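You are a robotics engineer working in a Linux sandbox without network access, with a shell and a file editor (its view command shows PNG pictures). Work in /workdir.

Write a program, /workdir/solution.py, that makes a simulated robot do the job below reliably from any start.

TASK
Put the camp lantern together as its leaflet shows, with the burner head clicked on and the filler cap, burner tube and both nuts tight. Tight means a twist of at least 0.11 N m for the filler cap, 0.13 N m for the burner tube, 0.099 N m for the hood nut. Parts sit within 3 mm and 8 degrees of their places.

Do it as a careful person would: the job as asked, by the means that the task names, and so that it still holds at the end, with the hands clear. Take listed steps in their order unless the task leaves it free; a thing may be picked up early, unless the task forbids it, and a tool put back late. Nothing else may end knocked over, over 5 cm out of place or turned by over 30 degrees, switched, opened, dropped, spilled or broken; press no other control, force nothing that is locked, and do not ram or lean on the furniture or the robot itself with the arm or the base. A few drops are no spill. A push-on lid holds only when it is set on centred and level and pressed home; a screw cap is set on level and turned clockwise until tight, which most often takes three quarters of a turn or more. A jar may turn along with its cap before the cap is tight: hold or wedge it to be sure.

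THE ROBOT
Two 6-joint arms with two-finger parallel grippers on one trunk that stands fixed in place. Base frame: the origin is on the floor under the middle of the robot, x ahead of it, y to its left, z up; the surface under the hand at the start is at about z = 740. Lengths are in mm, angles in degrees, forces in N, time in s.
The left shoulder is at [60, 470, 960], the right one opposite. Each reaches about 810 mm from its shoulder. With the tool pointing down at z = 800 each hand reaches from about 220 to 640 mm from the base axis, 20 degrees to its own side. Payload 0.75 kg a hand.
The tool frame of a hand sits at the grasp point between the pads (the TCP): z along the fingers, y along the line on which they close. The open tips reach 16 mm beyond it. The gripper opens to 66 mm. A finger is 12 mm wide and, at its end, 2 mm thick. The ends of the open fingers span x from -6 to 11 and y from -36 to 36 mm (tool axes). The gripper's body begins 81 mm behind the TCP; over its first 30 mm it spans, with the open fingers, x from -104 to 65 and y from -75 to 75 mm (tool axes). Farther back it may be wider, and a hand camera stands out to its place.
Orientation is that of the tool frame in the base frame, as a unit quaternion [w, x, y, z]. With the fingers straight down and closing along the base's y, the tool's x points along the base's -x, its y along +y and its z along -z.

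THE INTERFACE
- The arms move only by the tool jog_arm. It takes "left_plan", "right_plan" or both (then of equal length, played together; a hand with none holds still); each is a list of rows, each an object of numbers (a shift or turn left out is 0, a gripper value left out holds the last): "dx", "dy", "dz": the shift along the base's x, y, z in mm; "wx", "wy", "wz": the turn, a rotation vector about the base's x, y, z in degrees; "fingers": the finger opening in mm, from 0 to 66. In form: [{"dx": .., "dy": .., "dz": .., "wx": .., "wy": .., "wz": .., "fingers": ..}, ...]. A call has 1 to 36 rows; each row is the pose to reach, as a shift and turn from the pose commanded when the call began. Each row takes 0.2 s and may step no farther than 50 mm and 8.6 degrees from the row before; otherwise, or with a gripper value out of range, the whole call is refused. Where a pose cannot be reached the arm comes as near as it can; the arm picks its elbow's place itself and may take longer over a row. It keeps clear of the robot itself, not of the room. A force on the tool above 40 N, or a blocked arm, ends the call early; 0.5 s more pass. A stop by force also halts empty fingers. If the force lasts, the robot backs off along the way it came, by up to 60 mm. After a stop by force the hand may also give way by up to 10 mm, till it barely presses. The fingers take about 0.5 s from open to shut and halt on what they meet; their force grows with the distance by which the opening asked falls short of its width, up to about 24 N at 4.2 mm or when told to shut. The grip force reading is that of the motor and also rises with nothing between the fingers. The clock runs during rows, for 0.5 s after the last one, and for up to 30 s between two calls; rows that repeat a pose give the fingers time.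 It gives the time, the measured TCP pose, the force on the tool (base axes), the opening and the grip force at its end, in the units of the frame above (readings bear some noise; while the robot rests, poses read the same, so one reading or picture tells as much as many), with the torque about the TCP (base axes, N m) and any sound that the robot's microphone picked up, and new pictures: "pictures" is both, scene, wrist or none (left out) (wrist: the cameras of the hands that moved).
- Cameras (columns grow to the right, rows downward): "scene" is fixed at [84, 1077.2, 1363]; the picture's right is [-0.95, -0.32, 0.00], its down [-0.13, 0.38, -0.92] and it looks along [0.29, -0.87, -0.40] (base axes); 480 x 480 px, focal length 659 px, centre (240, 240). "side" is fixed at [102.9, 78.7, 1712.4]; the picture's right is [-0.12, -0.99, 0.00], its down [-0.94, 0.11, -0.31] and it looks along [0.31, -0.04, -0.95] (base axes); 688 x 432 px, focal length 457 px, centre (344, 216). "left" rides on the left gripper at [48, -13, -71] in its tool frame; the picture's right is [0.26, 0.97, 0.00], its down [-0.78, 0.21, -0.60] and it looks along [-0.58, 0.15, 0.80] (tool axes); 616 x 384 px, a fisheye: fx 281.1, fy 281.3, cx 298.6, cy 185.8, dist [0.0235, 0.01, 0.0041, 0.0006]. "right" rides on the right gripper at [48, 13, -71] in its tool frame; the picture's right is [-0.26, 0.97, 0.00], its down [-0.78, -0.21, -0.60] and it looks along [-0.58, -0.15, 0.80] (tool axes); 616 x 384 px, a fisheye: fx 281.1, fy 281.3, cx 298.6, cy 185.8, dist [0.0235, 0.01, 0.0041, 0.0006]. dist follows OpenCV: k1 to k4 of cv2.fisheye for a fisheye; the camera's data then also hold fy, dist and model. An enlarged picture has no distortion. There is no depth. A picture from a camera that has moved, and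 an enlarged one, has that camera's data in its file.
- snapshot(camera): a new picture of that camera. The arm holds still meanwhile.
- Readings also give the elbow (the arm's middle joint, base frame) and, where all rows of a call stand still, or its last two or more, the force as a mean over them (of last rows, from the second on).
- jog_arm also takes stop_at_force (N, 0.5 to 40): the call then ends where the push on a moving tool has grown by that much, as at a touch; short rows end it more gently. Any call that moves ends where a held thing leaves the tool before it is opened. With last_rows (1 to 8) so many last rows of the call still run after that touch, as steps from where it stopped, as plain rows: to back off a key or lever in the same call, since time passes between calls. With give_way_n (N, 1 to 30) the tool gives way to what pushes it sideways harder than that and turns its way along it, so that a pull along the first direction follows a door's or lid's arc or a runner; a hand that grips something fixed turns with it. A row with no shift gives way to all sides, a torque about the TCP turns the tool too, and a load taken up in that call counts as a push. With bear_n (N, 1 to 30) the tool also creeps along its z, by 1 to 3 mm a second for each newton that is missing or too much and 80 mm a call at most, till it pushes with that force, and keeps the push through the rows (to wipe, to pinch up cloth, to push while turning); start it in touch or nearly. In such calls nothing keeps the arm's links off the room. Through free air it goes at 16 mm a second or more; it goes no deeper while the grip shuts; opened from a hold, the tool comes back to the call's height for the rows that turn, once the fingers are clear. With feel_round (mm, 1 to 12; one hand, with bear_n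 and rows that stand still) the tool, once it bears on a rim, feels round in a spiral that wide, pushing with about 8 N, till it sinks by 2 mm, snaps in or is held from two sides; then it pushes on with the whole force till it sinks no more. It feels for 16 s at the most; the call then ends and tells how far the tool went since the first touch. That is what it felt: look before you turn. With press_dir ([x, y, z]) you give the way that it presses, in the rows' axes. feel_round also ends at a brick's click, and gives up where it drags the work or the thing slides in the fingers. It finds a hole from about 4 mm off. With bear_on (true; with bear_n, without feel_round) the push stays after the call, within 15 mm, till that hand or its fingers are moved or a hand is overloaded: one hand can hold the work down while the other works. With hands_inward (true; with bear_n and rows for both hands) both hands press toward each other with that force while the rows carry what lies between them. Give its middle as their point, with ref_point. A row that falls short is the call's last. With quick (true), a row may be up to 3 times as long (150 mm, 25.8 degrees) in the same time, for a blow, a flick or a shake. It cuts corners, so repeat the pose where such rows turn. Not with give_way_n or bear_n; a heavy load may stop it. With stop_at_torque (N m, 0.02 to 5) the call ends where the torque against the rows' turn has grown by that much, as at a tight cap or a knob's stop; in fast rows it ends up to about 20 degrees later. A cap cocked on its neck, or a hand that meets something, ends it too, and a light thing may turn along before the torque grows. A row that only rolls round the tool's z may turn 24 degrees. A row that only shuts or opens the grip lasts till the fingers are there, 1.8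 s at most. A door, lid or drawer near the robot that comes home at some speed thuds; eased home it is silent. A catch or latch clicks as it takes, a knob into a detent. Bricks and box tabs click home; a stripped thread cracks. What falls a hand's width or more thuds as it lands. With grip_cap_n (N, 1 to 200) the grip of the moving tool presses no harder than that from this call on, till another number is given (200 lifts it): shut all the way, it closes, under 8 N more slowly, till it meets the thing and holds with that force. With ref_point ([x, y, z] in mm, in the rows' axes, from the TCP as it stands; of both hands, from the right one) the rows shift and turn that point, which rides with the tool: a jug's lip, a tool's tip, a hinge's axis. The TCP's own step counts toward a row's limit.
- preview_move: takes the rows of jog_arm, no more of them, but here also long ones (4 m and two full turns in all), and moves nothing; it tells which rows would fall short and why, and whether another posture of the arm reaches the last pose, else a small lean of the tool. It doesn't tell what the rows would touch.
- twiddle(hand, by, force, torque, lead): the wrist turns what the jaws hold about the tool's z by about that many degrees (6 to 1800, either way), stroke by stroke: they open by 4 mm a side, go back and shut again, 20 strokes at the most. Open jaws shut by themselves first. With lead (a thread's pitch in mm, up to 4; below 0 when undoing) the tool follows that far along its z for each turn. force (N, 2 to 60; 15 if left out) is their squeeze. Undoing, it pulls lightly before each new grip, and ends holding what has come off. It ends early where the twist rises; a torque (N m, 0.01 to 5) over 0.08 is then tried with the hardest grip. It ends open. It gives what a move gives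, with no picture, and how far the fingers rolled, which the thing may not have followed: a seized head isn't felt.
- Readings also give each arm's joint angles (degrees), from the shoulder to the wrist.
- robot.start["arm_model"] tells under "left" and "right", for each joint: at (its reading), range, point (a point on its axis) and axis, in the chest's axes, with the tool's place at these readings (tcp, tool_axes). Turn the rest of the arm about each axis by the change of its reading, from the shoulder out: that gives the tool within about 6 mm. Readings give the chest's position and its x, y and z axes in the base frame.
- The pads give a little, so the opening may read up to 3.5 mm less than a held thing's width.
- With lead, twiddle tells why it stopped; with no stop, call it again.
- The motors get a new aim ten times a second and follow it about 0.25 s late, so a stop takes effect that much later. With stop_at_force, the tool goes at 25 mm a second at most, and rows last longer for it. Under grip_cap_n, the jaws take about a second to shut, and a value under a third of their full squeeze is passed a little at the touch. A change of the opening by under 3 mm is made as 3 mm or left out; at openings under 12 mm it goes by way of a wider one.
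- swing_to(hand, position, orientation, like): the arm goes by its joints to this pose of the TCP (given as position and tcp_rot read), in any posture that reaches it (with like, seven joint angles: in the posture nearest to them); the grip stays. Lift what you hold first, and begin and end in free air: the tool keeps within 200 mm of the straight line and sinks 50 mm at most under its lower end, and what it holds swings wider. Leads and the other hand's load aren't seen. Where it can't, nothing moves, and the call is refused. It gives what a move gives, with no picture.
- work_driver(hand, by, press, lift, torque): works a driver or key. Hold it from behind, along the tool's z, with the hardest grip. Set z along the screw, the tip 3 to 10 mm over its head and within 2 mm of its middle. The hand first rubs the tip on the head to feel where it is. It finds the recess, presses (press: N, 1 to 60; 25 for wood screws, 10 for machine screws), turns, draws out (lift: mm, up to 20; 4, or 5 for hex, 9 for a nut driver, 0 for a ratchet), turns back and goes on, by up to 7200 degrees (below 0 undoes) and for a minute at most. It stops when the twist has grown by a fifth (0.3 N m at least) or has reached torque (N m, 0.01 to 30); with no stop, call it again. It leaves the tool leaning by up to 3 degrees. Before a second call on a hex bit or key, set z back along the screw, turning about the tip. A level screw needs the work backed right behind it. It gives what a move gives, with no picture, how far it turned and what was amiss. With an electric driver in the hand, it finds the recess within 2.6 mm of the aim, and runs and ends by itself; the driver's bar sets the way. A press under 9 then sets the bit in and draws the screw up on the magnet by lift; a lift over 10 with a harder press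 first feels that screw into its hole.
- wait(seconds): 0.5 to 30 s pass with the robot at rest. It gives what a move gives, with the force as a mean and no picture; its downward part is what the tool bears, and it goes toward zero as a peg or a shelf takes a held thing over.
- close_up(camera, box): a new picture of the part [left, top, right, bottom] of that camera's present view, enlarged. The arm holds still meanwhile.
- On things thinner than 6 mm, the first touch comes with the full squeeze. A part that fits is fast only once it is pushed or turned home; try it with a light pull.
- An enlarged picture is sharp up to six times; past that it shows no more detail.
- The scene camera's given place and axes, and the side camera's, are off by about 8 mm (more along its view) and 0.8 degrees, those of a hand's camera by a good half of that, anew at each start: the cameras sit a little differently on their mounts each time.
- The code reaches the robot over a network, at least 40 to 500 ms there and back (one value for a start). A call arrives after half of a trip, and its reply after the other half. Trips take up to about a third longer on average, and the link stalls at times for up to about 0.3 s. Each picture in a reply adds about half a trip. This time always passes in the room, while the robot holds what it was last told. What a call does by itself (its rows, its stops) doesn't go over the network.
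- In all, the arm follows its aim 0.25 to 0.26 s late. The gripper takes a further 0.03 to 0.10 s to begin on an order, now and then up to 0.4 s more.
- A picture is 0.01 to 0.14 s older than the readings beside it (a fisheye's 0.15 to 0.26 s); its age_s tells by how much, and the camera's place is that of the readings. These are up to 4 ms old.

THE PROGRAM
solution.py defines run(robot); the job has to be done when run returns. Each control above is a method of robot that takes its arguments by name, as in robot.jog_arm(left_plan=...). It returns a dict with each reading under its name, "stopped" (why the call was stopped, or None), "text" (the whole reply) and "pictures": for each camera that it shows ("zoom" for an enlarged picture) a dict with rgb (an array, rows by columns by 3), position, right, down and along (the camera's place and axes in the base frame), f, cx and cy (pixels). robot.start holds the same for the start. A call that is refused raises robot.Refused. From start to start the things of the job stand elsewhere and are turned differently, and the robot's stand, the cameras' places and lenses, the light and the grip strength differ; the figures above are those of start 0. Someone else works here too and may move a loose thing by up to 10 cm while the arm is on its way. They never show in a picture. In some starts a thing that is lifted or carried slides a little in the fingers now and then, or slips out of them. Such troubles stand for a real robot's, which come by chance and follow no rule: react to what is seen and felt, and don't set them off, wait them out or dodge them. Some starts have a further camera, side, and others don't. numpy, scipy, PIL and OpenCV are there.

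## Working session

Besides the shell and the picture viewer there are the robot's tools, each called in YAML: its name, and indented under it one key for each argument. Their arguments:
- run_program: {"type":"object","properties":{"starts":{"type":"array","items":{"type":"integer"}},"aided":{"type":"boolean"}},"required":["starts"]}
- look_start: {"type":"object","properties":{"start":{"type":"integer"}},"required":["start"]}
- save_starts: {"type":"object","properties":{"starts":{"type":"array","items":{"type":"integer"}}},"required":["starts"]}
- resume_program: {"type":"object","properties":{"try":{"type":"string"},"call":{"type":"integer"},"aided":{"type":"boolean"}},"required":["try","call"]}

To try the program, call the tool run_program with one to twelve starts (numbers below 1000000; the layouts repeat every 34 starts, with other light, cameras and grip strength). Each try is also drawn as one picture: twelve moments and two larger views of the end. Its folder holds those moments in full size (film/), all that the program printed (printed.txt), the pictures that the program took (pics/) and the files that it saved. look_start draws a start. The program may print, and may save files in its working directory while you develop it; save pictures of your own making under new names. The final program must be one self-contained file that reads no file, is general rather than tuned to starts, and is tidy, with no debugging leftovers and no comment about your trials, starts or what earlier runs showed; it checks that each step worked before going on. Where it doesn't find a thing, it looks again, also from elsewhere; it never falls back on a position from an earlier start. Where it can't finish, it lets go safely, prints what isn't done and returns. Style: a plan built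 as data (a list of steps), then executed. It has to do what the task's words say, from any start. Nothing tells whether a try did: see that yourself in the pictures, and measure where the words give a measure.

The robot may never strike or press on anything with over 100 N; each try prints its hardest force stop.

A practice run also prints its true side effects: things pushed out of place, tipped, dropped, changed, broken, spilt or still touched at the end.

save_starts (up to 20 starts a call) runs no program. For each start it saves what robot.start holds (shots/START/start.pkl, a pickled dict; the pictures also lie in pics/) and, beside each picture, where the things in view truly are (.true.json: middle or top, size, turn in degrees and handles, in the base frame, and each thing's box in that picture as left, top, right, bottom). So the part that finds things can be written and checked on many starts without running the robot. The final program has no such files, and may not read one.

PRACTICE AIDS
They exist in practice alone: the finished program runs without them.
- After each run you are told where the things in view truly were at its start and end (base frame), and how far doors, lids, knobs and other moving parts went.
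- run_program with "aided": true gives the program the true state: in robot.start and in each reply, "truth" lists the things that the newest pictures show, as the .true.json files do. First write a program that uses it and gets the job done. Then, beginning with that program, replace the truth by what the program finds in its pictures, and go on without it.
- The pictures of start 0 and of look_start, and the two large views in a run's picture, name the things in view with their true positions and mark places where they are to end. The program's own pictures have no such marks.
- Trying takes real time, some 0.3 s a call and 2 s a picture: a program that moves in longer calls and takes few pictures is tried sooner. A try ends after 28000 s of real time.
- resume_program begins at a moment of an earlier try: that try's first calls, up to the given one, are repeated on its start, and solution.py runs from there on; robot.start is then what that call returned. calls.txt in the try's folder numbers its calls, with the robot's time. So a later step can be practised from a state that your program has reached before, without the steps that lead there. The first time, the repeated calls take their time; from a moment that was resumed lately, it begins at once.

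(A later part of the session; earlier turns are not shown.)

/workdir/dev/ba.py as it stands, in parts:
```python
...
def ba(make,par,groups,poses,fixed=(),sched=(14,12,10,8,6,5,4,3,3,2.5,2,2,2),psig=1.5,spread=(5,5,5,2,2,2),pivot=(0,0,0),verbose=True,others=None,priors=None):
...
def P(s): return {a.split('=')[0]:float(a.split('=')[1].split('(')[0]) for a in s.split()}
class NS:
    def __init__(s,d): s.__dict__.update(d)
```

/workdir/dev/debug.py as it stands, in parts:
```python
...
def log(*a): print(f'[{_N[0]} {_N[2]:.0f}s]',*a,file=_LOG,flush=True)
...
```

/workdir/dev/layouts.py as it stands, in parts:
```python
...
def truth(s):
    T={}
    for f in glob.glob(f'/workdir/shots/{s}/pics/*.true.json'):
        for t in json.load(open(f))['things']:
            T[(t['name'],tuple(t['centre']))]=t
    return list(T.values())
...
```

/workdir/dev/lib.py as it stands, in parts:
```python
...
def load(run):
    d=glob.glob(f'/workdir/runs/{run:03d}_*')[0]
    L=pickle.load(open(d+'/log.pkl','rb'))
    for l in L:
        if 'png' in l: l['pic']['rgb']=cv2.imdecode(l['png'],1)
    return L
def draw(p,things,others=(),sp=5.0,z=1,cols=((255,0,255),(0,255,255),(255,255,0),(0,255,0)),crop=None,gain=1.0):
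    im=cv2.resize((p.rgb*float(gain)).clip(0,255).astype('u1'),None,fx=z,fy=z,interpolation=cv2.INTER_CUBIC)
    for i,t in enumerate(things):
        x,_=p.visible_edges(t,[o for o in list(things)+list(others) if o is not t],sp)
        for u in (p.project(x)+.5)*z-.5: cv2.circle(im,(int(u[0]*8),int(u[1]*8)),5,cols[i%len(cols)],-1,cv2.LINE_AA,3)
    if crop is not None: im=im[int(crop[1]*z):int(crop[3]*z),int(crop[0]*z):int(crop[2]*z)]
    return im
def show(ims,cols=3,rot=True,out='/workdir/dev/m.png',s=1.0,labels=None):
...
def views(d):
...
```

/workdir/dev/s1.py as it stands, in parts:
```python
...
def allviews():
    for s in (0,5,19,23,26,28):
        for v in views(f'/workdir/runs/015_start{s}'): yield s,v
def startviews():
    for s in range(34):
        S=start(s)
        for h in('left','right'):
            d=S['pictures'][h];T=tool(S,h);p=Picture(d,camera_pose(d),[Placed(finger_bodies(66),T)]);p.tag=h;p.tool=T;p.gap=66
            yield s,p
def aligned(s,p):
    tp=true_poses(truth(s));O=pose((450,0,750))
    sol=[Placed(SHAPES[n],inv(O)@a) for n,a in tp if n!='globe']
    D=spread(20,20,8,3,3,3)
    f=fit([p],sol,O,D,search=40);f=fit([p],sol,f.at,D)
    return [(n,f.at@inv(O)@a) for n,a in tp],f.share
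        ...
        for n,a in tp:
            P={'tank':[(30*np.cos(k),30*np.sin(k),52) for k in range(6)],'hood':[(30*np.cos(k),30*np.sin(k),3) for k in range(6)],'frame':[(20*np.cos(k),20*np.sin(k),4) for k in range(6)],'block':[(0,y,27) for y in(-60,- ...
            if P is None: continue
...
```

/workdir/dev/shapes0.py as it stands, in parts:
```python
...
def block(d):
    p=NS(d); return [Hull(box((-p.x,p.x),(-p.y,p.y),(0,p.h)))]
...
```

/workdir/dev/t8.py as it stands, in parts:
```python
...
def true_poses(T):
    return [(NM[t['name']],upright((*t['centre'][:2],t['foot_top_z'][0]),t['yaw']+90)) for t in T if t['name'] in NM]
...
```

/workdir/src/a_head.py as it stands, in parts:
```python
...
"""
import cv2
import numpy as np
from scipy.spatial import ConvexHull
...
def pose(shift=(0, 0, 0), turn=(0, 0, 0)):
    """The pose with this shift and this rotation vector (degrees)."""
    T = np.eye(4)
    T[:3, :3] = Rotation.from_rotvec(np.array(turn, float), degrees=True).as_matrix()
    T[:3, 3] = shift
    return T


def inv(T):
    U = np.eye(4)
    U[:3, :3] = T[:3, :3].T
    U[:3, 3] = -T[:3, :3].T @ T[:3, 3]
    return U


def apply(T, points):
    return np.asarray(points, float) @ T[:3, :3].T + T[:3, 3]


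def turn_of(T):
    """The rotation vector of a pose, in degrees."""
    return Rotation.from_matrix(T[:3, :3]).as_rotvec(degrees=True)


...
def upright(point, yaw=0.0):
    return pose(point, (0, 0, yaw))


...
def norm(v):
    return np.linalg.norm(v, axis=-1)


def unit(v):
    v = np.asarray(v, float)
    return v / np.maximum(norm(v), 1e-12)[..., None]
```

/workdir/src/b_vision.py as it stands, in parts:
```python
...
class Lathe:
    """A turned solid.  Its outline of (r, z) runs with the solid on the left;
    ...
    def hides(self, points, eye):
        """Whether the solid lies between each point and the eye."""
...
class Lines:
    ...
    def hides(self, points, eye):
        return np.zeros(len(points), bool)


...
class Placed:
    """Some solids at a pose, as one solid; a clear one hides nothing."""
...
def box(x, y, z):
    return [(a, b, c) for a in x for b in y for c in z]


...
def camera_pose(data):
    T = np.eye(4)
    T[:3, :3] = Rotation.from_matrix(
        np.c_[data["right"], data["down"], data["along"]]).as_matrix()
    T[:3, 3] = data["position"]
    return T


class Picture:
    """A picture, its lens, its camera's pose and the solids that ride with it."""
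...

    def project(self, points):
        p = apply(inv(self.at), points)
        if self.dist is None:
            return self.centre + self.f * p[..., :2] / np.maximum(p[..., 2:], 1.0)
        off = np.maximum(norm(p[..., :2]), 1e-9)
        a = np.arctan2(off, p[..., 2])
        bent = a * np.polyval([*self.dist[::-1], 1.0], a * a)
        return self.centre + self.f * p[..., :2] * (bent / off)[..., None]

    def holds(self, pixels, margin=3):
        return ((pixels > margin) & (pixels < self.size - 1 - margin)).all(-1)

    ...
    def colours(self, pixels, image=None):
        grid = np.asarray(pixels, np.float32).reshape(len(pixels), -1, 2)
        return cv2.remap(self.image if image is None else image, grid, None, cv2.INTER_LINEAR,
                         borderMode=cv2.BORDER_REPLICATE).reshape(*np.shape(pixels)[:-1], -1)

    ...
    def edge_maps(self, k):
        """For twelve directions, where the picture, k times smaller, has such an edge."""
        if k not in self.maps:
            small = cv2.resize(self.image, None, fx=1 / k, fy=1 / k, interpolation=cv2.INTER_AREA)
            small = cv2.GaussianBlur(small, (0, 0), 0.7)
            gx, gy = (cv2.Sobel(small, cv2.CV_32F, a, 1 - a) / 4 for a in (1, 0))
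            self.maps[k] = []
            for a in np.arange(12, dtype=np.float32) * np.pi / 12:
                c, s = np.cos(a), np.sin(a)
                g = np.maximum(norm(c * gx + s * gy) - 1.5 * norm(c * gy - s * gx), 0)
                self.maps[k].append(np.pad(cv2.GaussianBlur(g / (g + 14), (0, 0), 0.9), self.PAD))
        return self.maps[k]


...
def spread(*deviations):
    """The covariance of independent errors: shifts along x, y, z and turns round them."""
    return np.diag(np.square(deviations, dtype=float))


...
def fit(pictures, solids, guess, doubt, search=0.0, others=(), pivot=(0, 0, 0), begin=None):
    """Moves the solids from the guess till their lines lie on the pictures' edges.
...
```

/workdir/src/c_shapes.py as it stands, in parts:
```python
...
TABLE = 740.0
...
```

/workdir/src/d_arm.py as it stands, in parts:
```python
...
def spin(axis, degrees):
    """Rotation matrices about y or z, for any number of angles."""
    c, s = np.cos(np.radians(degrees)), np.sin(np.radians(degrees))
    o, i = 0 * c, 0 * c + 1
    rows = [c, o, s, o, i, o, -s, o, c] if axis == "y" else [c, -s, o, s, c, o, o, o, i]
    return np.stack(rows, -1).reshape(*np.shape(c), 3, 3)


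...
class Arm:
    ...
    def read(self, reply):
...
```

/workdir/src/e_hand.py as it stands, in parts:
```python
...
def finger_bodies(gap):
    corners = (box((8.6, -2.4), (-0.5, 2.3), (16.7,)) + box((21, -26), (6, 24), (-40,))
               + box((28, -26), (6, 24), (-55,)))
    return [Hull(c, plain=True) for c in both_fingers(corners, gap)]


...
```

```bash
cd /workdir; cat > src/f_search.py <<'E'


# ------------------------------------------------------ searching the table

# For each thing: the height and half sizes of its patch as seen from above, and its
# tint against the table's (log brightness, red to green, blue to green).
LOOKS = {
    "tank": (45, (54,), (-0.67, -0.67, 0.02)),
    "block": (27, (65, 85), None),
    "hood": (3, (47,), (-0.72, -0.66, 0.0)),
    "frame": (4, (42,), (-0.2, -0.15, 0.3)),
    "collar": (16, (25,), (-0.9, -0.03, 0.06)),
    "mantle": (15, (12,), (0.35, -0.17, 0.33)),
    "globe": (34, (30,), (0.08, -0.14, 0.23)),
}


def candidates(view, name, taken=(), count=3):
    """The likeliest poses of a thing in a wide picture, away from the taken circles."""
    height, half, tint = LOOKS[name]
    cell = 2.5
    xy = np.stack(np.meshgrid(np.arange(190, 800, cell), np.arange(-460, 460, cell)), -1)
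    points = np.dstack([xy, np.full(xy.shape[:2], TABLE + height)])
    pixels = view.project(points)
    seen = view.holds(pixels) & (view.colours(pixels).mean(-1) > 60)
    for screen in view.screens:
        seen[seen] = ~screen.hides(points[seen], view.eye)
    if seen.sum() < 500:
        return []
    r, g, b = np.moveaxis(view.colours(pixels, np.log(view.rgb.astype(np.float32) + 6)), -1, 0)
    flat = np.dstack([(r + g + b) / 3, r - g, b - g])
    wood = seen & (flat[..., 1] - flat[..., 2] > 0.3) & (flat[..., 0] > 4.2)
    flat -= np.median(flat[wood if wood.any() else seen], 0)
    n = int(np.hypot(half[0], half[-1]) / cell) + 5
    u = np.stack(np.meshgrid(*[np.arange(-n, n + 1) * cell] * 2), -1)

    def mean(values, where):
        return cv2.filter2D((values * seen).astype(np.float32), -1, where / where.sum(),
                            borderType=cv2.BORDER_CONSTANT)

    if tint:
        like = np.exp(-0.5 * (((flat - tint) / (0.3, 0.09, 0.09)) ** 2).sum(-1))
        yaws = [0]
        scores = [mean(like, norm(u) < half[0])
                  - 0.5 * mean(like, abs(norm(u) - half[0] - 9) < 4)]
    else:
        flat = cv2.GaussianBlur(flat, (0, 0), 0.7) * np.float32((1, 2, 2))
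        gx, gy = (cv2.Sobel(flat, cv2.CV_32F, a, 1 - a) / 4 for a in (1, 0))
        yaws, scores = np.arange(-90, 90, 4), []
        for yaw in yaws:
            axes = spin("z", yaw)[:2, :2].T
            steps = [norm(gx * np.float32(c) + gy * np.float32(s)) for c, s in axes]
            out = abs(u @ axes.T) - half
            scores.append(sum(
                mean(np.tanh(np.maximum(steps[k] - steps[1 - k], 0) / 0.3),
                     (abs(out[..., k]) < 1.3 * cell) & (out[..., 1 - k] < 0)) for k in (0, 1)))
    score, best, found = np.max(scores, 0), np.argmax(scores, 0), []
    for centre, radius in taken:
        score[norm(xy - centre[:2]) < radius + min(half) - 12] = 0
    while len(found) < count and score.max() > 0.12:
        k = np.unravel_index(score.argmax(), score.shape)
        found.append(upright((*xy[k], TABLE), yaws[best[k]]))
        score[norm(xy - xy[k]) < min(half) + 8] = 0
    return found
E
cd dev; cat > s2.py <<'E'
from s1 import *
R={}
for s,p in list(allviews())[::2]+list(startviews()):
    tp,sh=aligned(s,p)
    if sh<.5: continue
    for n,a in tp:
        if n not in LOOKS: continue
        h,half,_=LOOKS[n];P=apply(a,[(half[0]*np.cos(k),half[0]*np.sin(k),h) for k in np.arange(0,6.28,.3)])
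        vis=np.mean(p.holds(p.project(P))&~p.screens[0].hides(P,p.eye))
        if vis<.7: continue
        t=time.time();order=list(LOOKS)
        c=candidates(p,n,[(b[:3,3],min(LOOKS[m][1])) for m,b in tp if m in order[:order.index(n)]])
        ray=a[:3,3]-p.eye;T=p.eye+ray*(740-p.eye[2])/ray[2]
        d=[norm(x[:3,3]-T) for x in c]
        k=int(np.argmin(d)) if d and min(d)<20 else 9
        R.setdefault(n,[]).append((k,min(d+[99]),time.time()-t))
        if k>0: print(s,p.tag,n,k,np.array(d),'vis %.1f'%vis)
for n,r in R.items(): r=np.array(r);print(n,len(r),np.bincount(r[:,0].astype(int)),np.percentile(r[r[:,0]<9,1],[50,90,100]),r[:,2].mean())
E
python3 s2.py
```

```text
0 left0 block 9 [367.55 380.57 244.72] vis 0.7
0 left1 collar 2 [184.16 201.44  14.84] vis 1.0
0 right0 globe 1 [ 24.72  13.54 424.13] vis 1.0
0 right1 tank 1 [172.55   8.06 248.41] vis 0.7
0 right2 globe 9 [243.08 305.39 377.84] vis 1.0
5 left0 block 9 [423.58 277.78 153.56] vis 0.7
5 left1 mantle 9 [242.58 203.97 456.31] vis 1.0
5 right0 collar 9 [23.72 33.37] vis 0.7
5 right0 globe 9 [405.18 383.52  32.39] vis 1.0
19 left0 block 9 [233.79 168.52 283.44] vis 1.0
19 left2 frame 9 [ 26.46 575.63 541.89] vis 1.0
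19 right0 globe 9 [338.7  299.15 176.76] vis 0.8
19 right1 block 1 [ 94.76  16.3  330.58] vis 0.9
23 left0 block 2 [204.13  77.78   2.  ] vis 1.0
23 left1 mantle 9 [ 49.26 276.97 127.04] vis 1.0
23 left2 block 9 [221.61  69.32 177.97] vis 0.8
23 right1 mantle 9 [139.77  35.26  38.19] vis 1.0
23 right2 globe 9 [414.86 443.82 379.89] vis 1.0
26 left0 frame 1 [549.88   1.92 595.13] vis 0.7
26 left0 mantle 1 [249.35   3.42 142.94] vis 1.0
26 left1 collar 1 [320.5    2.72 306.57] vis 0.9
26 left1 mantle 9 [142.91 473.28 244.67] vis 1.0
28 left0 mantle 9 [214.62 206.02 242.48] vis 1.0
28 right0 globe 9 [348.34 291.1  351.89] vis 1.0
28 right1 globe 1 [ 32.3   8.4 289.4] vis 1.0
28 right2 frame 9 [345.9  105.96 338.7 ] vis 1.0
28 right2 globe 9 [233.6  214.89 265.52] vis 1.0
0 left mantle 9 [199.33 105.34 172.37] vis 1.0
0 left block 9 [362.84 327.88 359.17] vis 1.0
0 right block 1 [388.3    2.43 383.2 ] vis 1.0
1 left block 9 [214.96 219.01 319.55] vis 1.0
2 left block 9 [ 60.78 160.97 190.68] vis 0.8
2 right globe 9 [294.09 302.17 518.66] vis 1.0
3 left block 9 [ 64.93 200.75  89.52] vis 1.0
4 left block 9 [194.26  42.97 274.97] vis 0.8
4 right frame 1 [496.22   2.01 496.71] vis 1.0
4 right globe 9 [611.51 566.84 439.88] vis 1.0
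5 left block 9 [274.99 161.49 308.56] vis 1.0
5 right block 1 [459.3    3.39 396.36] vis 1.0
6 left mantle 9 [258.24 208.57 175.78] vis 1.0
6 left block 9 [267.78 407.6  285.27] vis 1.0
7 left block 9 [205.24 257.57 131.28] vis 1.0
8 left block 9 [297.21 209.72 216.33] vis 1.0
8 right block 9 [405.91 497.51  31.4 ] vis 0.8
9 left block 9 [177.6   91.05 328.49] vis 1.0
10 left collar 2 [ 17.38 363.77  16.76] vis 1.0
10 left block 2 [247.45 194.76   4.22] vis 1.0
11 left mantle 9 [295.34 229.   226.05] vis 1.0
11 left block 9 [329.01 209.47  99.76] vis 1.0
12 left frame 9 [555.06 538.91  41.03] vis 0.8
12 left globe 9 [ 46.66 685.32 650.24] vis 1.0
12 left block 9 [ 80.2  208.86 137.57] vis 0.7
13 left block 9 [213.71 100.11  70.54] vis 1.0
14 left globe 1 [ 35.64   5.82 674.46] vis 1.0
14 left block 9 [195.56 306.41 222.18] vis 1.0
15 left mantle 2 [188.96 201.67   2.93] vis 1.0
15 left block 9 [208.32 193.82 319.98] vis 1.0
15 right mantle 9 [231.22 131.28 152.06] vis 1.0
17 left collar 1 [263.13  11.43 295.24] vis 1.0
17 left block 9 [198.07  64.    95.22] vis 0.8
17 right mantle 9 [ 80.11 185.68 247.75] vis 1.0
18 left block 9 [269.14 230.5  102.16] vis 1.0
19 left collar 1 [232.89  11.44  22.09] vis 1.0
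19 left mantle 2 [137.64 129.82   3.65] vis 1.0
19 left block 9 [ 96.68 256.22 148.73] vis 1.0
20 left block 9 [207.9  251.25  57.74] vis 1.0
21 left mantle 9 [147.03 169.54 154.46] vis 1.0
21 left block 9 [ 46.86 104.81 132.42] vis 1.0
22 left mantle 9 [158.99 255.5  319.07] vis 1.0
22 left block 9 [ 36.62 183.49 142.39] vis 1.0
23 left mantle 1 [164.46   4.57  53.8 ] vis 1.0
23 left block 9 [210.84  82.06 274.57] vis 0.9
24 left mantle 9 [288.98 354.48 196.55] vis 1.0
24 left block 1 [391.28   0.74 393.31] vis 1.0
24 right collar 9 [ 23.49 127.11 118.33] vis 1.0
25 left block 9 [335.91 207.79 268.25] vis 1.0
25 right globe 9 [317.91 292.03 504.96] vis 1.0
25 right block 1 [335.46   5.19 261.85] vis 1.0
26 left mantle 9 [136.61 364.29 136.27] vis 1.0
26 left block 9 [349.27 278.35 363.97] vis 1.0
26 right globe 9 [ 23.72 381.94 424.8 ] vis 1.0
26 right hood 9 [ 35.45 138.88  21.46] vis 1.0
27 left mantle 1 [211.62   5.42 191.51] vis 1.0
27 left globe 9 [ 25.96  33.48 657.47] vis 1.0
27 left block 9 [359.51 318.35 391.4 ] vis 1.0
27 right block 9 [347.62 472.22 401.15] vis 0.9
29 left mantle 2 [123.82 117.54   3.38] vis 1.0
29 left block 9 [220.81 176.5   72.41] vis 1.0
29 right globe 1 [246.2    8.22 498.16] vis 1.0
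30 left mantle 1 [203.28   5.37 283.3 ] vis 1.0
30 left block 9 [212.42 236.81 303.43] vis 1.0
31 left collar 2 [ 20.57 320.42  13.91] vis 1.0
31 left frame 1 [552.03   1.61 586.94] vis 1.0
31 left block 9 [257.46 277.5  105.08] vis 1.0
32 left block 9 [ 41.97 172.06 147.05] vis 0.8
32 right mantle 1 [305.98   1.48 144.5 ] vis 1.0
32 right globe 2 [489.45 462.58  13.52] vis 0.8
33 left mantle 1 [117.26   3.45 100.69] vis 1.0
33 left globe 9 [704.37 657.91  30.1 ] vis 1.0
33 left block 9 [206.15  76.77 265.44] vis 1.0
collar 47 [39  3  3  0  0  0  0  0  0  2] [13.44 16.08 17.27] 0.08942459491973227
frame 70 [64  3  0  0  0  0  0  0  0  3] [ 1.45  6.67 15.85] 0.08515321527208601
mantle 38 [15  6  3  0  0  0  0  0  0 14] [3.48 5.41 6.33] 0.09148373729304264
block 51 [ 8  5  2  0  0  0  0  0  0 36] [ 3.39 13.39 17.4 ] 0.54303510983785
tank 17 [16  1] [ 4.33  7.41 16.14] 0.07596417034373563
globe 46 [28  4  1  0  0  0  0  0  0 13] [ 8.4  15.47 19.82] 0.09077844930731732
hood 39 [38  0  0  0  0  0  0  0  0  1] [ 1.85  3.66 13.6 ] 0.08150263321705353
```

```bash
cd /workdir/dev; cat > s3.py <<'E'
from s1 import *
ims=[]
for s,p in [x for x in allviews() if x[1].tag in('left0','left1') and x[1].gap>50][:6]:
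    L=cv2.GaussianBlur(np.log(p.rgb.astype('f4')+6),(0,0),1.5)
    m=L[...,0]+L[...,2]-2*L[...,1]
    a=((m+.4)*400).clip(0,255).astype('u1')
    im=cv2.applyColorMap(a,cv2.COLORMAP_TURBO)[...,::-1].copy()
    v,u=np.mgrid[0:384:6,0:616:6];uv=np.c_[u.ravel(),v.ravel()]*1.
    n=(uv-p.centre)/p.f;t=norm(n);a=t.copy()
    for _ in range(9): a=t/np.polyval([*p.dist[::-1],1.0],a*a)
    ray=np.c_[unit(n)*np.sin(a)[:,None],np.cos(a)]@p.at[:3,:3].T
    hid=p.screens[0].hides(p.eye+300*ray,p.eye);rgb=p.rgb.copy()
    for x,y in uv[hid].astype(int): rgb[y,x]=(255,255,0)
    ims+=[im] if len(ims)>1 else [rgb,im]
show(ims[:6],3,s=.8)
E
python3 s3.py
```

```text
(no output)
```

View /workdir/dev/m.png

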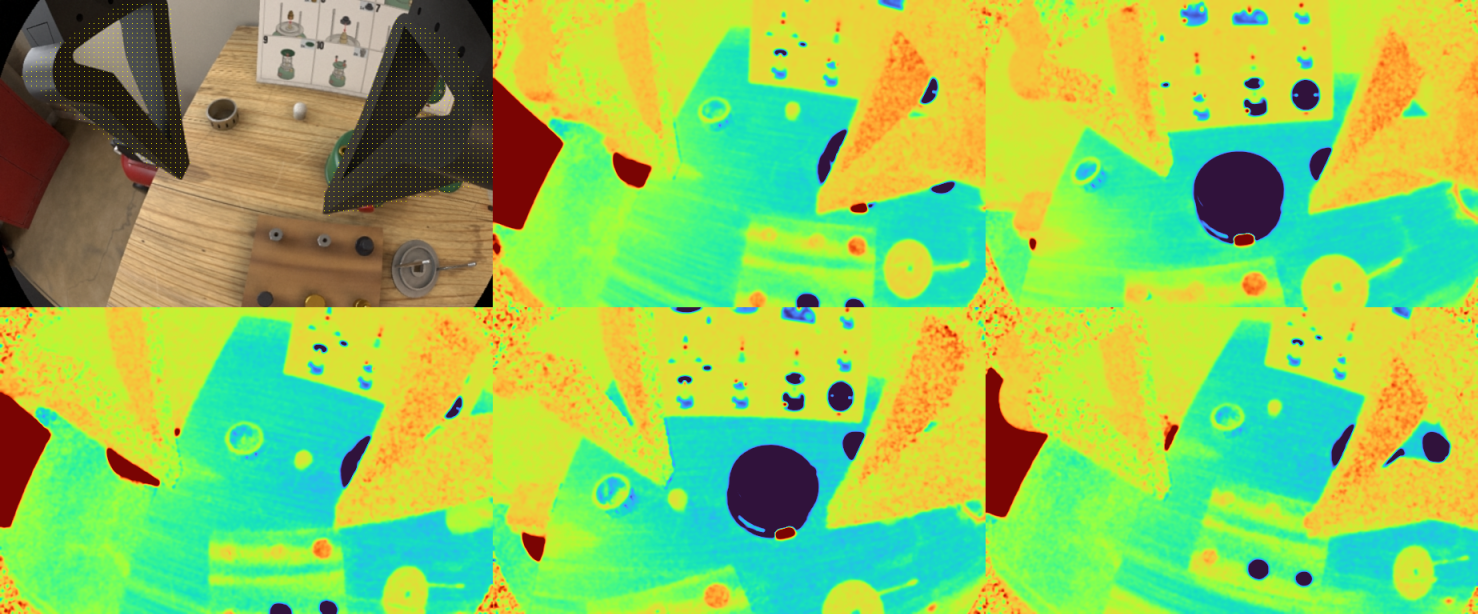

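```bash
cd /workdir/dev; sed -i "s/'globe':\[(0,0,34),(10,0,34),(0,10,34),(0,-10,34)\]}/'cap':[(0,0,14),(5,0,14),(-5,0,14)],'tube':[(0,0,14),(0,0,20),(0,0,10)],'head':[(0,0,14),(4,0,14),(-4,0,14)],'plunger':[(0,0,48),(0,0,44)],'nut':[(5,0,21),(-5,0,21),(0,5,21),(0,-5,21)]}/" s1.py; python3 s1.py | grep -E 'cap|tube|head|plunger|nut'
```

```text
plunger 66 [-0.81 -0.69 -0.53 -0.11  0.17] [-0.23 -0.22 -0.21 -0.19  0.01] [0.16 0.4  0.41 0.42 0.44]
head 60 [-1.2  -0.93 -0.86 -0.35 -0.1 ] [-0.24 -0.22 -0.18 -0.16 -0.05] [0.25 0.39 0.41 0.45 0.48]
nut 129 [-0.49 -0.05  0.09  0.54  0.67] [-0.21 -0.18 -0.16 -0.14  0.01] [0.13 0.29 0.32 0.36 0.39]
tube 60 [-1.77 -1.09 -0.77 -0.37 -0.1 ] [-0.05  0.02  0.16  0.25  0.31] [-1.63 -1.25 -0.82 -0.45  0.11]
cap 64 [-0.53 -0.43 -0.29  0.49  0.59] [-0.21 -0.18  0.04  0.07  0.09] [-0.64 -0.61 -0.56  0.08  0.29]
```

```bash
cd /workdir; cat > src/f_search.py <<'E'


# ------------------------------------------------------ searching the table

# Tints against the table's (log brightness, red to green, blue to green), and their range.
GREEN = (-0.7, -0.67, 0.02), (0.4, 0.15, 0.15)
GREY = (-0.15, -0.15, 0.3), (0.4, 0.09, 0.1)
BLACK = (-0.7, -0.2, 0.42), (0.5, 0.1, 0.14)
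BRASS = (-0.3, 0.1, -0.85), (0.9, 0.2, 0.35)
WHITE = (0.35, -0.17, 0.33), (0.3, 0.09, 0.1)
SHADE = (-0.9, -0.03, 0.06), (0.3, 0.1, 0.15)
HAZE = (0.08, -0.14, 0.22), (0.25, 0.08, 0.08)

# The height and radius of each thing's patch as seen from above, and its tint.
LOOKS = {"tank": (45, 54, GREEN), "hood": (3, 47, GREEN), "frame": (4, 42, GREY),
         "collar": (24, 25, SHADE), "mantle": (15, 12, WHITE), "globe": (34, 30, HAZE),
         "cap": (11, 12, BRASS), "tube": (12, 9, BRASS), "head": (7, 12, BLACK),
         "plunger": (44, 9, BLACK), "nut": (16, 8, GREY)}


class Chart:
    """A wide picture laid out on a level plane."""

    CELL = 2.5
    XY = np.stack(np.meshgrid(np.arange(170, 820, CELL), np.arange(-460, 480, CELL)), -1)

    def __init__(self, view, height):
        points = np.dstack([self.XY, np.full(self.XY.shape[:2], height)])
        pixels = view.project(points)
        self.seen = view.holds(pixels) & (norm((pixels - view.centre) / view.f) < 1.08)
        for screen in view.screens:
            self.seen[self.seen] = ~screen.hides(points[self.seen], view.eye)
        logs = view.colours(pixels, np.log(view.rgb.astype(np.float32) + 6))
        r, g, b = np.moveaxis(logs, -1, 0)
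        self.tints = np.dstack([(r + g + b) / 3, r - g, b - g])
        self.wood = self.seen & (r - b > 0.3) & (r - g > 0.05) & (g > 3.8)
        self.tints -= np.median(self.tints[self.wood], 0) if self.wood.any() else 0

    def mean(self, values, inner, outer):
        n = int(outer / self.CELL) + 1
        far = np.hypot(*np.mgrid[-n:n + 1, -n:n + 1]) * self.CELL
        ring = ((far >= inner) & (far < outer)).astype(np.float32)
        return cv2.filter2D((values * self.seen).astype(np.float32), -1, ring / ring.sum(),
                            borderType=cv2.BORDER_CONSTANT)

    def patches(self, radius, colour):
        """How much each place looks like a round patch of this colour on wood."""
        like = np.exp(-0.5 * (((self.tints - colour[0]) / colour[1]) ** 2).sum(-1))
        ring = radius + 6, 1.3 * radius + 14
        bare = self.mean(self.wood * (1 - like), *ring) / (self.mean(1, *ring) + 0.1)
        return self.mean(like, 0, radius) * bare


def candidates(view, name, taken=(), count=3):
    """The likeliest poses of a thing in a wide picture, away from the taken circles."""
    def patches(kind, foot):
        height, radius, colour = LOOKS[kind]
        return Chart(view, TABLE + foot + height).patches(radius, colour)

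    if name == "block":
        parts = [(patches(kind_of(part), at[2]), at) for part, at in ON_BLOCK.items()]
        yaws, radius = np.arange(-180, 180, 5), 65
        scores = [np.mean([np.roll(score, np.rint(-spin("z", yaw) @ at / Chart.CELL)[:2].astype(int),
                                   (1, 0)) for score, at in parts], 0) for yaw in yaws]
    else:
        yaws, radius, scores = [0], LOOKS[kind_of(name)][1], [patches(kind_of(name), 0)]
    score, best, found = np.max(scores, 0), np.argmax(scores, 0), []
    for centre, size in taken:
        score[norm(Chart.XY - centre[:2]) < size + radius - 14] = 0
    while len(found) < count and score.max() > 0.1:
        k = np.unravel_index(score.argmax(), score.shape)
        found.append(upright((*Chart.XY[k], TABLE), yaws[best[k]]))
        found[-1][3,0]=score.max()
        score[norm(Chart.XY - Chart.XY[k]) < radius + 10] = 0
    return found
E
python3 - <<'E'
s=open('/workdir/src/c_shapes.py').read()
s+='''
# Where the small parts stand on the block.
ON_BLOCK = {"plunger": (-38, 58, 5), "cap": (-38, 0, 27), "tube": (-38, -58, 27),
            "nut 1": (38, 58, 27), "nut 2": (38, 0, 27), "head": (38, -58, 27)}


def kind_of(name):
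    return name.split()[0]
'''
open('/workdir/src/c_shapes.py','w').write(s)
s=open('/workdir/src/e_hand.py').read()
s=s.replace('''+ box((28, -26), (6, 24), (-55,)))''','''+ box((29, -29), (6, 26), (-52,)) + box((29, -29), (6, 26), (-62,)))''')
open('/workdir/src/e_hand.py','w').write(s)
E
cd dev; cat > s2.py <<'E'
from s1 import *
R={};order=['tank','block','hood','frame','collar','mantle','globe'];LK={**LOOKS,'block':(27,65,0)}
for s,p in list(allviews())[::2]+list(startviews()):
    tp,sh=aligned(s,p)
    if sh<.5: continue
    for n,a in tp:
        if n not in order: continue
        h,half,_=LK[n];P=apply(a,[(half*np.cos(k),half*np.sin(k),h) for k in np.arange(0,6.28,.3)])
        vis=np.mean(p.holds(p.project(P))&~p.screens[0].hides(P,p.eye))
        if vis<.7: continue
        t=time.time()
        c=candidates(p,n,[(b[:3,3],LK[m][1]) for m,b in tp if m in order[:order.index(n)]])
        ray=a[:3,3]-p.eye;T=p.eye+ray*(740-p.eye[2])/ray[2]
        d=[norm(x[:3,3]-T) for x in c]
        k=int(np.argmin(d)) if d and min(d)<25 else 9
        R.setdefault(n,[]).append((k,min(d+[99]),time.time()-t,c[k][3,0] if k<9 else 0))
        if k>0: print(s,p.tag,n,k,np.array(d).astype(int),np.array([x[3,0] for x in c]),end='; ')
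print()
for n,r in R.items(): r=np.array(r);print(n,len(r),np.bincount(r[:,0].astype(int)),np.percentile(r[r[:,0]<9,1],[50,90,100]),'%.2f'%r[:,2].mean(),np.percentile(r[r[:,0]<9,3],[0,10,50]))
E
python3 s2.py
```

```text
0 right0 globe 1 [ 21  19 393] [0.53 0.44 0.25]; 0 right1 tank 1 [152  12 198] [0.37 0.27 0.14]; 19 left2 frame 9 [586  35 545] [0.39 0.32 0.28]; 19 right0 globe 1 [289   4 252] [0.31 0.3  0.27]; 19 right0 block 9 [667 487 709] [0.14 0.13 0.12]; 23 left2 frame 1 [573   5 540] [0.35 0.34 0.26]; 23 right1 globe 9 [ 29  45 582] [0.45 0.36 0.25]; 28 right0 globe 9 [290 250 350] [0.31 0.28 0.24]; 28 right1 globe 1 [ 32   8 299] [0.46 0.39 0.26]; 28 right2 frame 1 [351   1 343] [0.26 0.2  0.16]; 3 left globe 9 [ 30  37 662] [0.45 0.32 0.24]; 12 left globe 9 [ 72 655 620] [0.47 0.23 0.2 ]; 14 left globe 1 [33  8 48] [0.49 0.39 0.27]; 14 right block 1 [498  10  83] [0.2  0.18 0.16]; 17 right mantle 1 [341   5 389] [0.4  0.38 0.37]; 24 right collar 9 [361 802 351] [0.18 0.18 0.16]; 30 right block 9 [ 38  92 361] [0.17 0.14 0.13]; 33 left globe 9 [ 32 654 637] [0.28 0.24 0.22]; 
collar 47 [46  0  0  0  0  0  0  0  0  1] [4.03 7.22 8.41] 0.19 [0.32 0.39 0.48]
frame 65 [62  2  0  0  0  0  0  0  0  1] [ 1.47  5.89 18.94] 0.15 [0.2  0.5  0.66]
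mantle 39 [38  1] [ 3.68  5.38 12.  ] 0.13 [0.38 0.55 0.65]
block 52 [49  1  0  0  0  0  0  0  0  2] [ 2.17  7.08 13.88] 0.66 [0.18 0.22 0.45]
tank 15 [14  1] [ 3.7  10.5  23.35] 0.10 [0.27 0.37 0.46]
globe 43 [34  4  0  0  0  0  0  0  0  5] [11.97 21.08 23.93] 0.14 [0.27 0.34 0.47]
hood 38 [38] [ 1.56  9.89 14.27] 0.13 [0.51 0.61 0.69]
```

```bash
cd /workdir/dev; cat > s4.py <<'E'
from lib import *
G=[l['pic']['rgb'] for l in load(9) if l['tag']=='globe']
G.append(cv2.imread('/workdir/runs/005_start0/pics/032_zoom.png')[...,::-1])
print(len(G));ims=[]
for g in G[:4]:
    L=cv2.GaussianBlur(np.log(g.astype('f4')+6),(0,0),2)
    m=L[...,0]+L[...,2]-2*L[...,1];b=L[...,2]-L[...,0]
    f=lambda m,k:np.repeat(((m-np.median(m))*k+80).clip(0,255).astype('u1')[...,None],3,2)
    ims.append([g,f(m,900),f(b,400)])
show([i[k] for k in range(3) for i in ims],len(ims),s=.5)
E
python3 s4.py
```

```text
4
```

View /workdir/dev/m.png

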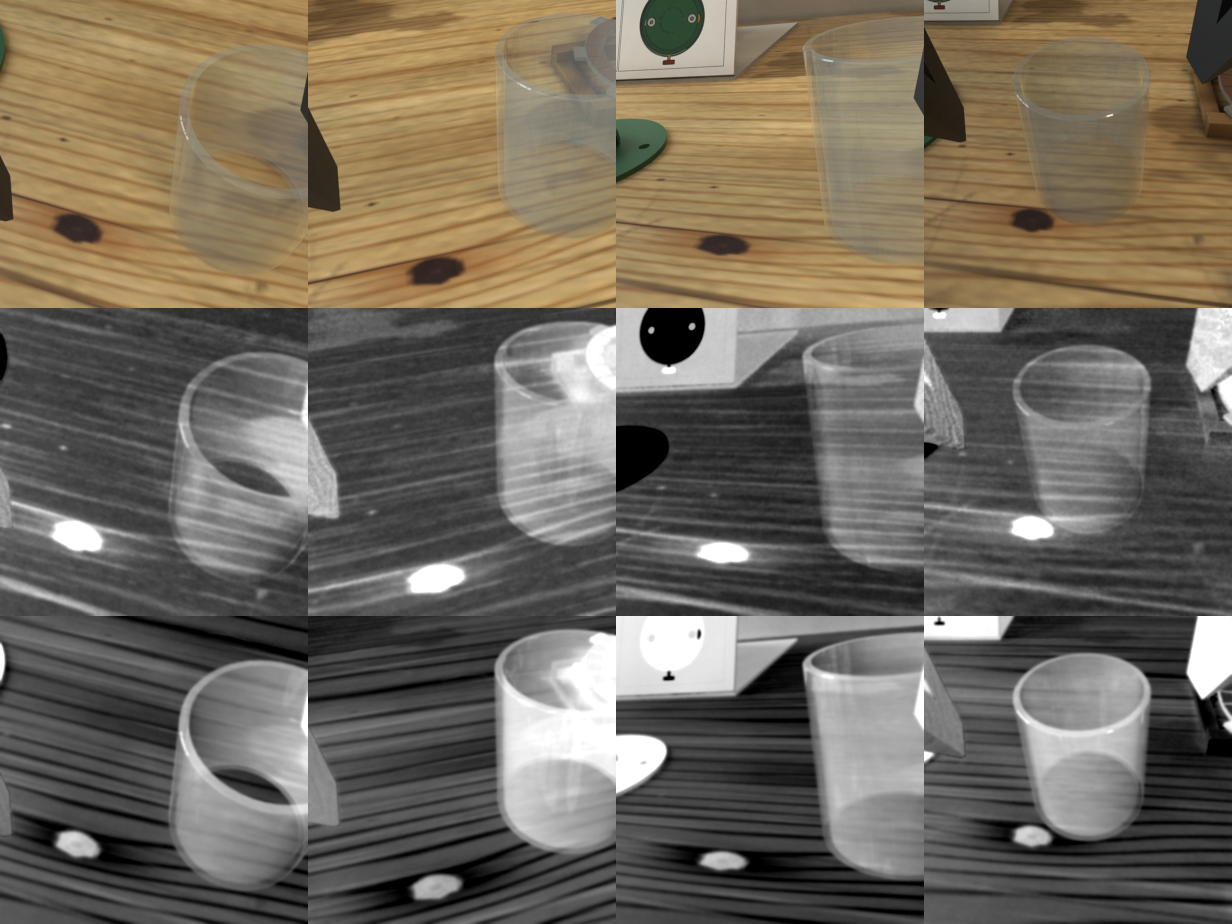

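```bash
cd /workdir; python3 - <<'E'
s=open('/workdir/src/b_vision.py').read()
s=s.replace('''    def project(self, points):
        p = apply(inv(self.at), points)''','''    def by_blueness(self):
        """The same picture with glass standing out from wood."""
        other = copy.copy(self)
        r, g, b = np.moveaxis(cv2.GaussianBlur(self.rgb.astype(np.float32), (0, 0), 0.8), -1, 0)
        other.maps = {}
        other.image = np.dstack([500 * (b - r) / (b + r + 30), 4 * np.sqrt(g + 8)])
        return other

    def project(self, points):
        p = apply(inv(self.at), points)''')
s=s.replace("gx, gy = (cv2.Sobel(small, cv2.CV_32F","gx, gy = (cv2.Sobel(small, cv2.CV_32F")
open('/workdir/src/b_vision.py','w').write(s)
s=open('/workdir/src/a_head.py').read()
s=s.replace('import cv2\n','import copy\n\nimport cv2\n')
open('/workdir/src/a_head.py','w').write(s)
E
cd dev; cat > s5.py <<'E'
from ba import *
def globe(d):
    p=NS(d); return [Placed([Lathe([(p.i,0),(p.r,0),(p.r,p.h),(p.i,p.h),(p.i,0)])],clear=True)]
G=[[Picture(l['pic'],camera_pose(l['pic'])).by_blueness()] for l in load(9) if l['tag']=='globe']
import json
j=json.load(open('/workdir/runs/005_start0/pics/032_zoom.json'));j['rgb']=cv2.imread('/workdir/runs/005_start0/pics/032_zoom.png')[...,::-1]
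G.append([Picture(j,camera_pose(j)).by_blueness()])
par=P('i=26.5 r=29 h=68');poses=[]
for g in G:
    D=spread(20,20,5,2,2,.1);f=fit(g,globe(par),pose((542,-259,740)),D,40,pivot=(0,0,34));f=fit(g,globe(par),f.at,D,3,pivot=(0,0,34));poses.append(f.at);print(f.share,f.at[:3,3],turn_of(f.at))
par,poses=ba(globe,par,G,poses,fixed=('h',),pivot=(0,0,34))
show([draw(g[0],[Placed(globe(par),p)],sp=8) for g,p in zip(G,poses)][::3],2)
E
python3 s5.py
```

```text
0.3436354064360361 [ 544.67 -297.25  739.94] [-0.5   0.93 -0.  ]
0.5701740488959668 [ 538.62 -300.9   741.25] [ 1.89  2.25 -0.02]
0.21370392793053664 [ 546.55 -245.67  741.33] [0.94 0.61 0.  ]
0.5638863522122547 [ 541.67 -262.76  743.93] [ 1.32  2.17 -0.  ]
share 0.44 i=26.39(0.10) r=29.40(0.10)
```

View /workdir/dev/m.png

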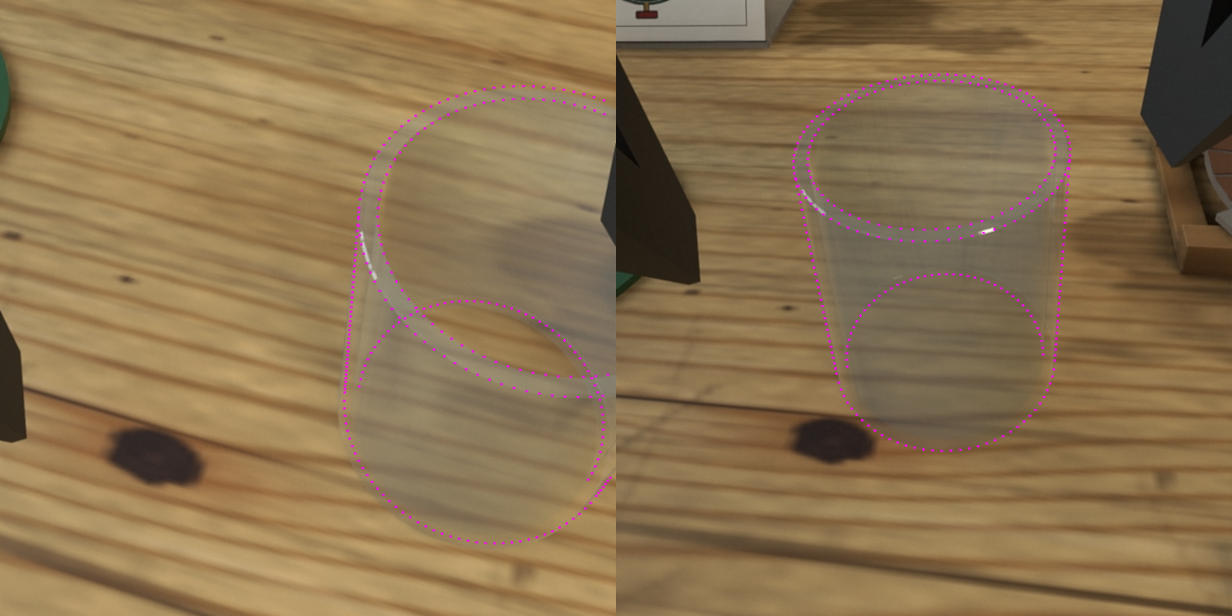

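```bash
cd /workdir; python3 - <<'E'
import json,glob
for s in (0,23,28):
  seen=set()
  for f in glob.glob(f'shots/{s}/pics/*.true.json'):
    for t in json.load(open(f))['things']:
        if t['name'] not in seen and ('leaf' in t['name'] or 'card' in t['name'] or 'sheet' in t['name'] or 'tank' in t['name']): seen.add(t['name']);print(s,{k:v for k,v in t.items() if k!='box'})
E
cd dev; python3 - <<'E'
from s1 import *
for s in range(34):
    P=dict(true_poses(truth(s)))
    dl=lambda n:int(norm(P[n][:2,3]-(60,470))) if n in P else -1;dr=lambda n:int(norm(P[n][:2,3]-(60,-470))) if n in P else -1
    print(s,P['tank'][:2,3].astype(int),'L',*[dl(n) for n in('tank','head','collar','mantle')],'R',*[dr(n) for n in('frame','globe','hood')],'xmax',int(max(P[n][0,3]+LOOKS[n][1] for n in P if n in LOOKS)-P['tank'][0,3]),end=' | ' if s%2==0 else '\n')
E
python3 - <<'E'
from lib import *
V=views('/workdir/runs/015_start23');show([V[2].rgb,V[8].rgb],2)
E
```

```text
0 {'name': 'lantern tank', 'centre': [523.0, 50.0, 789.0], 'size': [116.0, 130.0, 98.0], 'yaw': -90.0, 'tilt': 0, 'foot_top_z': [740.0, 838.0]}
23 {'name': 'lantern tank', 'centre': [523.0, 0.0, 789.0], 'size': [116.0, 130.0, 98.0], 'yaw': -90.0, 'tilt': 0, 'foot_top_z': [740.0, 838.0]}
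28 {'name': 'lantern tank', 'centre': [623.0, 100.0, 789.0], 'size': [116.0, 130.0, 98.0], 'yaw': -90.0, 'tilt': 0, 'foot_top_z': [740.0, 838.0]}
0 [523  50] L 625 553 556 641 R 533 526 623 xmax 113 | 1 [523   0] L 659 504 599 622 R 523 567 608 xmax 120
2 [573  50] L 663 599 661 678 R 567 472 621 xmax 151 | 3 [573  50] L 663 567 669 719 R 572 515 682 xmax 140
4 [523   0] L 659 589 626 693 R 540 509 597 xmax 149 | 5 [523   0] L 659 519 540 581 R 490 511 611 xmax 136
6 [523  50] L 625 488 549 588 R 529 469 630 xmax 117 | 7 [523   0] L 659 595 643 705 R 519 492 622 xmax 140
8 [523  50] L 625 486 656 584 R 519 578 650 xmax 189 | 9 [523  50] L 625 505 536 593 R 549 472 649 xmax 157
10 [573  50] L 663 543 672 667 R 575 516 667 xmax 159 | 11 [573  50] L 663 507 625 573 R 582 508 663 xmax 111
12 [573  50] L 663 586 641 726 R 613 483 702 xmax 156 | 13 [573  50] L 663 534 564 703 R 555 507 645 xmax 128
14 [523   0] L 659 521 589 712 R 509 492 624 xmax 130 | 15 [523   0] L 659 520 579 732 R 475 552 564 xmax 149
16 [523   0] L 659 560 583 603 R 490 474 589 xmax 112 | 17 [523   0] L 659 562 672 704 R 552 477 645 xmax 186
18 [573  50] L 663 517 551 703 R 537 605 648 xmax 130 | 19 [573   0] L 695 551 574 652 R 497 597 662 xmax 139
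20 [523   0] L 659 540 618 658 R 533 504 633 xmax 135 | 21 [573  50] L 663 598 688 670 R 538 579 663 xmax 163
22 [523  50] L 625 508 610 559 R 512 529 658 xmax 135 | 23 [523   0] L 659 614 650 703 R 535 559 646 xmax 170
24 [523  50] L 625 512 467 540 R 506 515 608 xmax 79 | 25 [573  50] L 663 524 616 627 R 547 483 680 xmax 135
26 [523   0] L 659 555 600 566 R 518 479 639 xmax 128 | 27 [523  50] L 625 474 550 632 R 527 485 596 xmax 105
28 [623 100] L 673 533 637 588 R 612 528 668 xmax 84 | 29 [573  50] L 663 535 673 658 R 588 493 699 xmax 162
30 [523   0] L 659 539 591 586 R 551 541 645 xmax 134 | 31 [573   0] L 695 552 685 655 R 504 540 684 xmax 153
32 [573  50] L 663 562 669 658 R 595 485 658 xmax 150 | 33 [573   0] L 695 597 670 728 R 565 505 629 xmax 136
```

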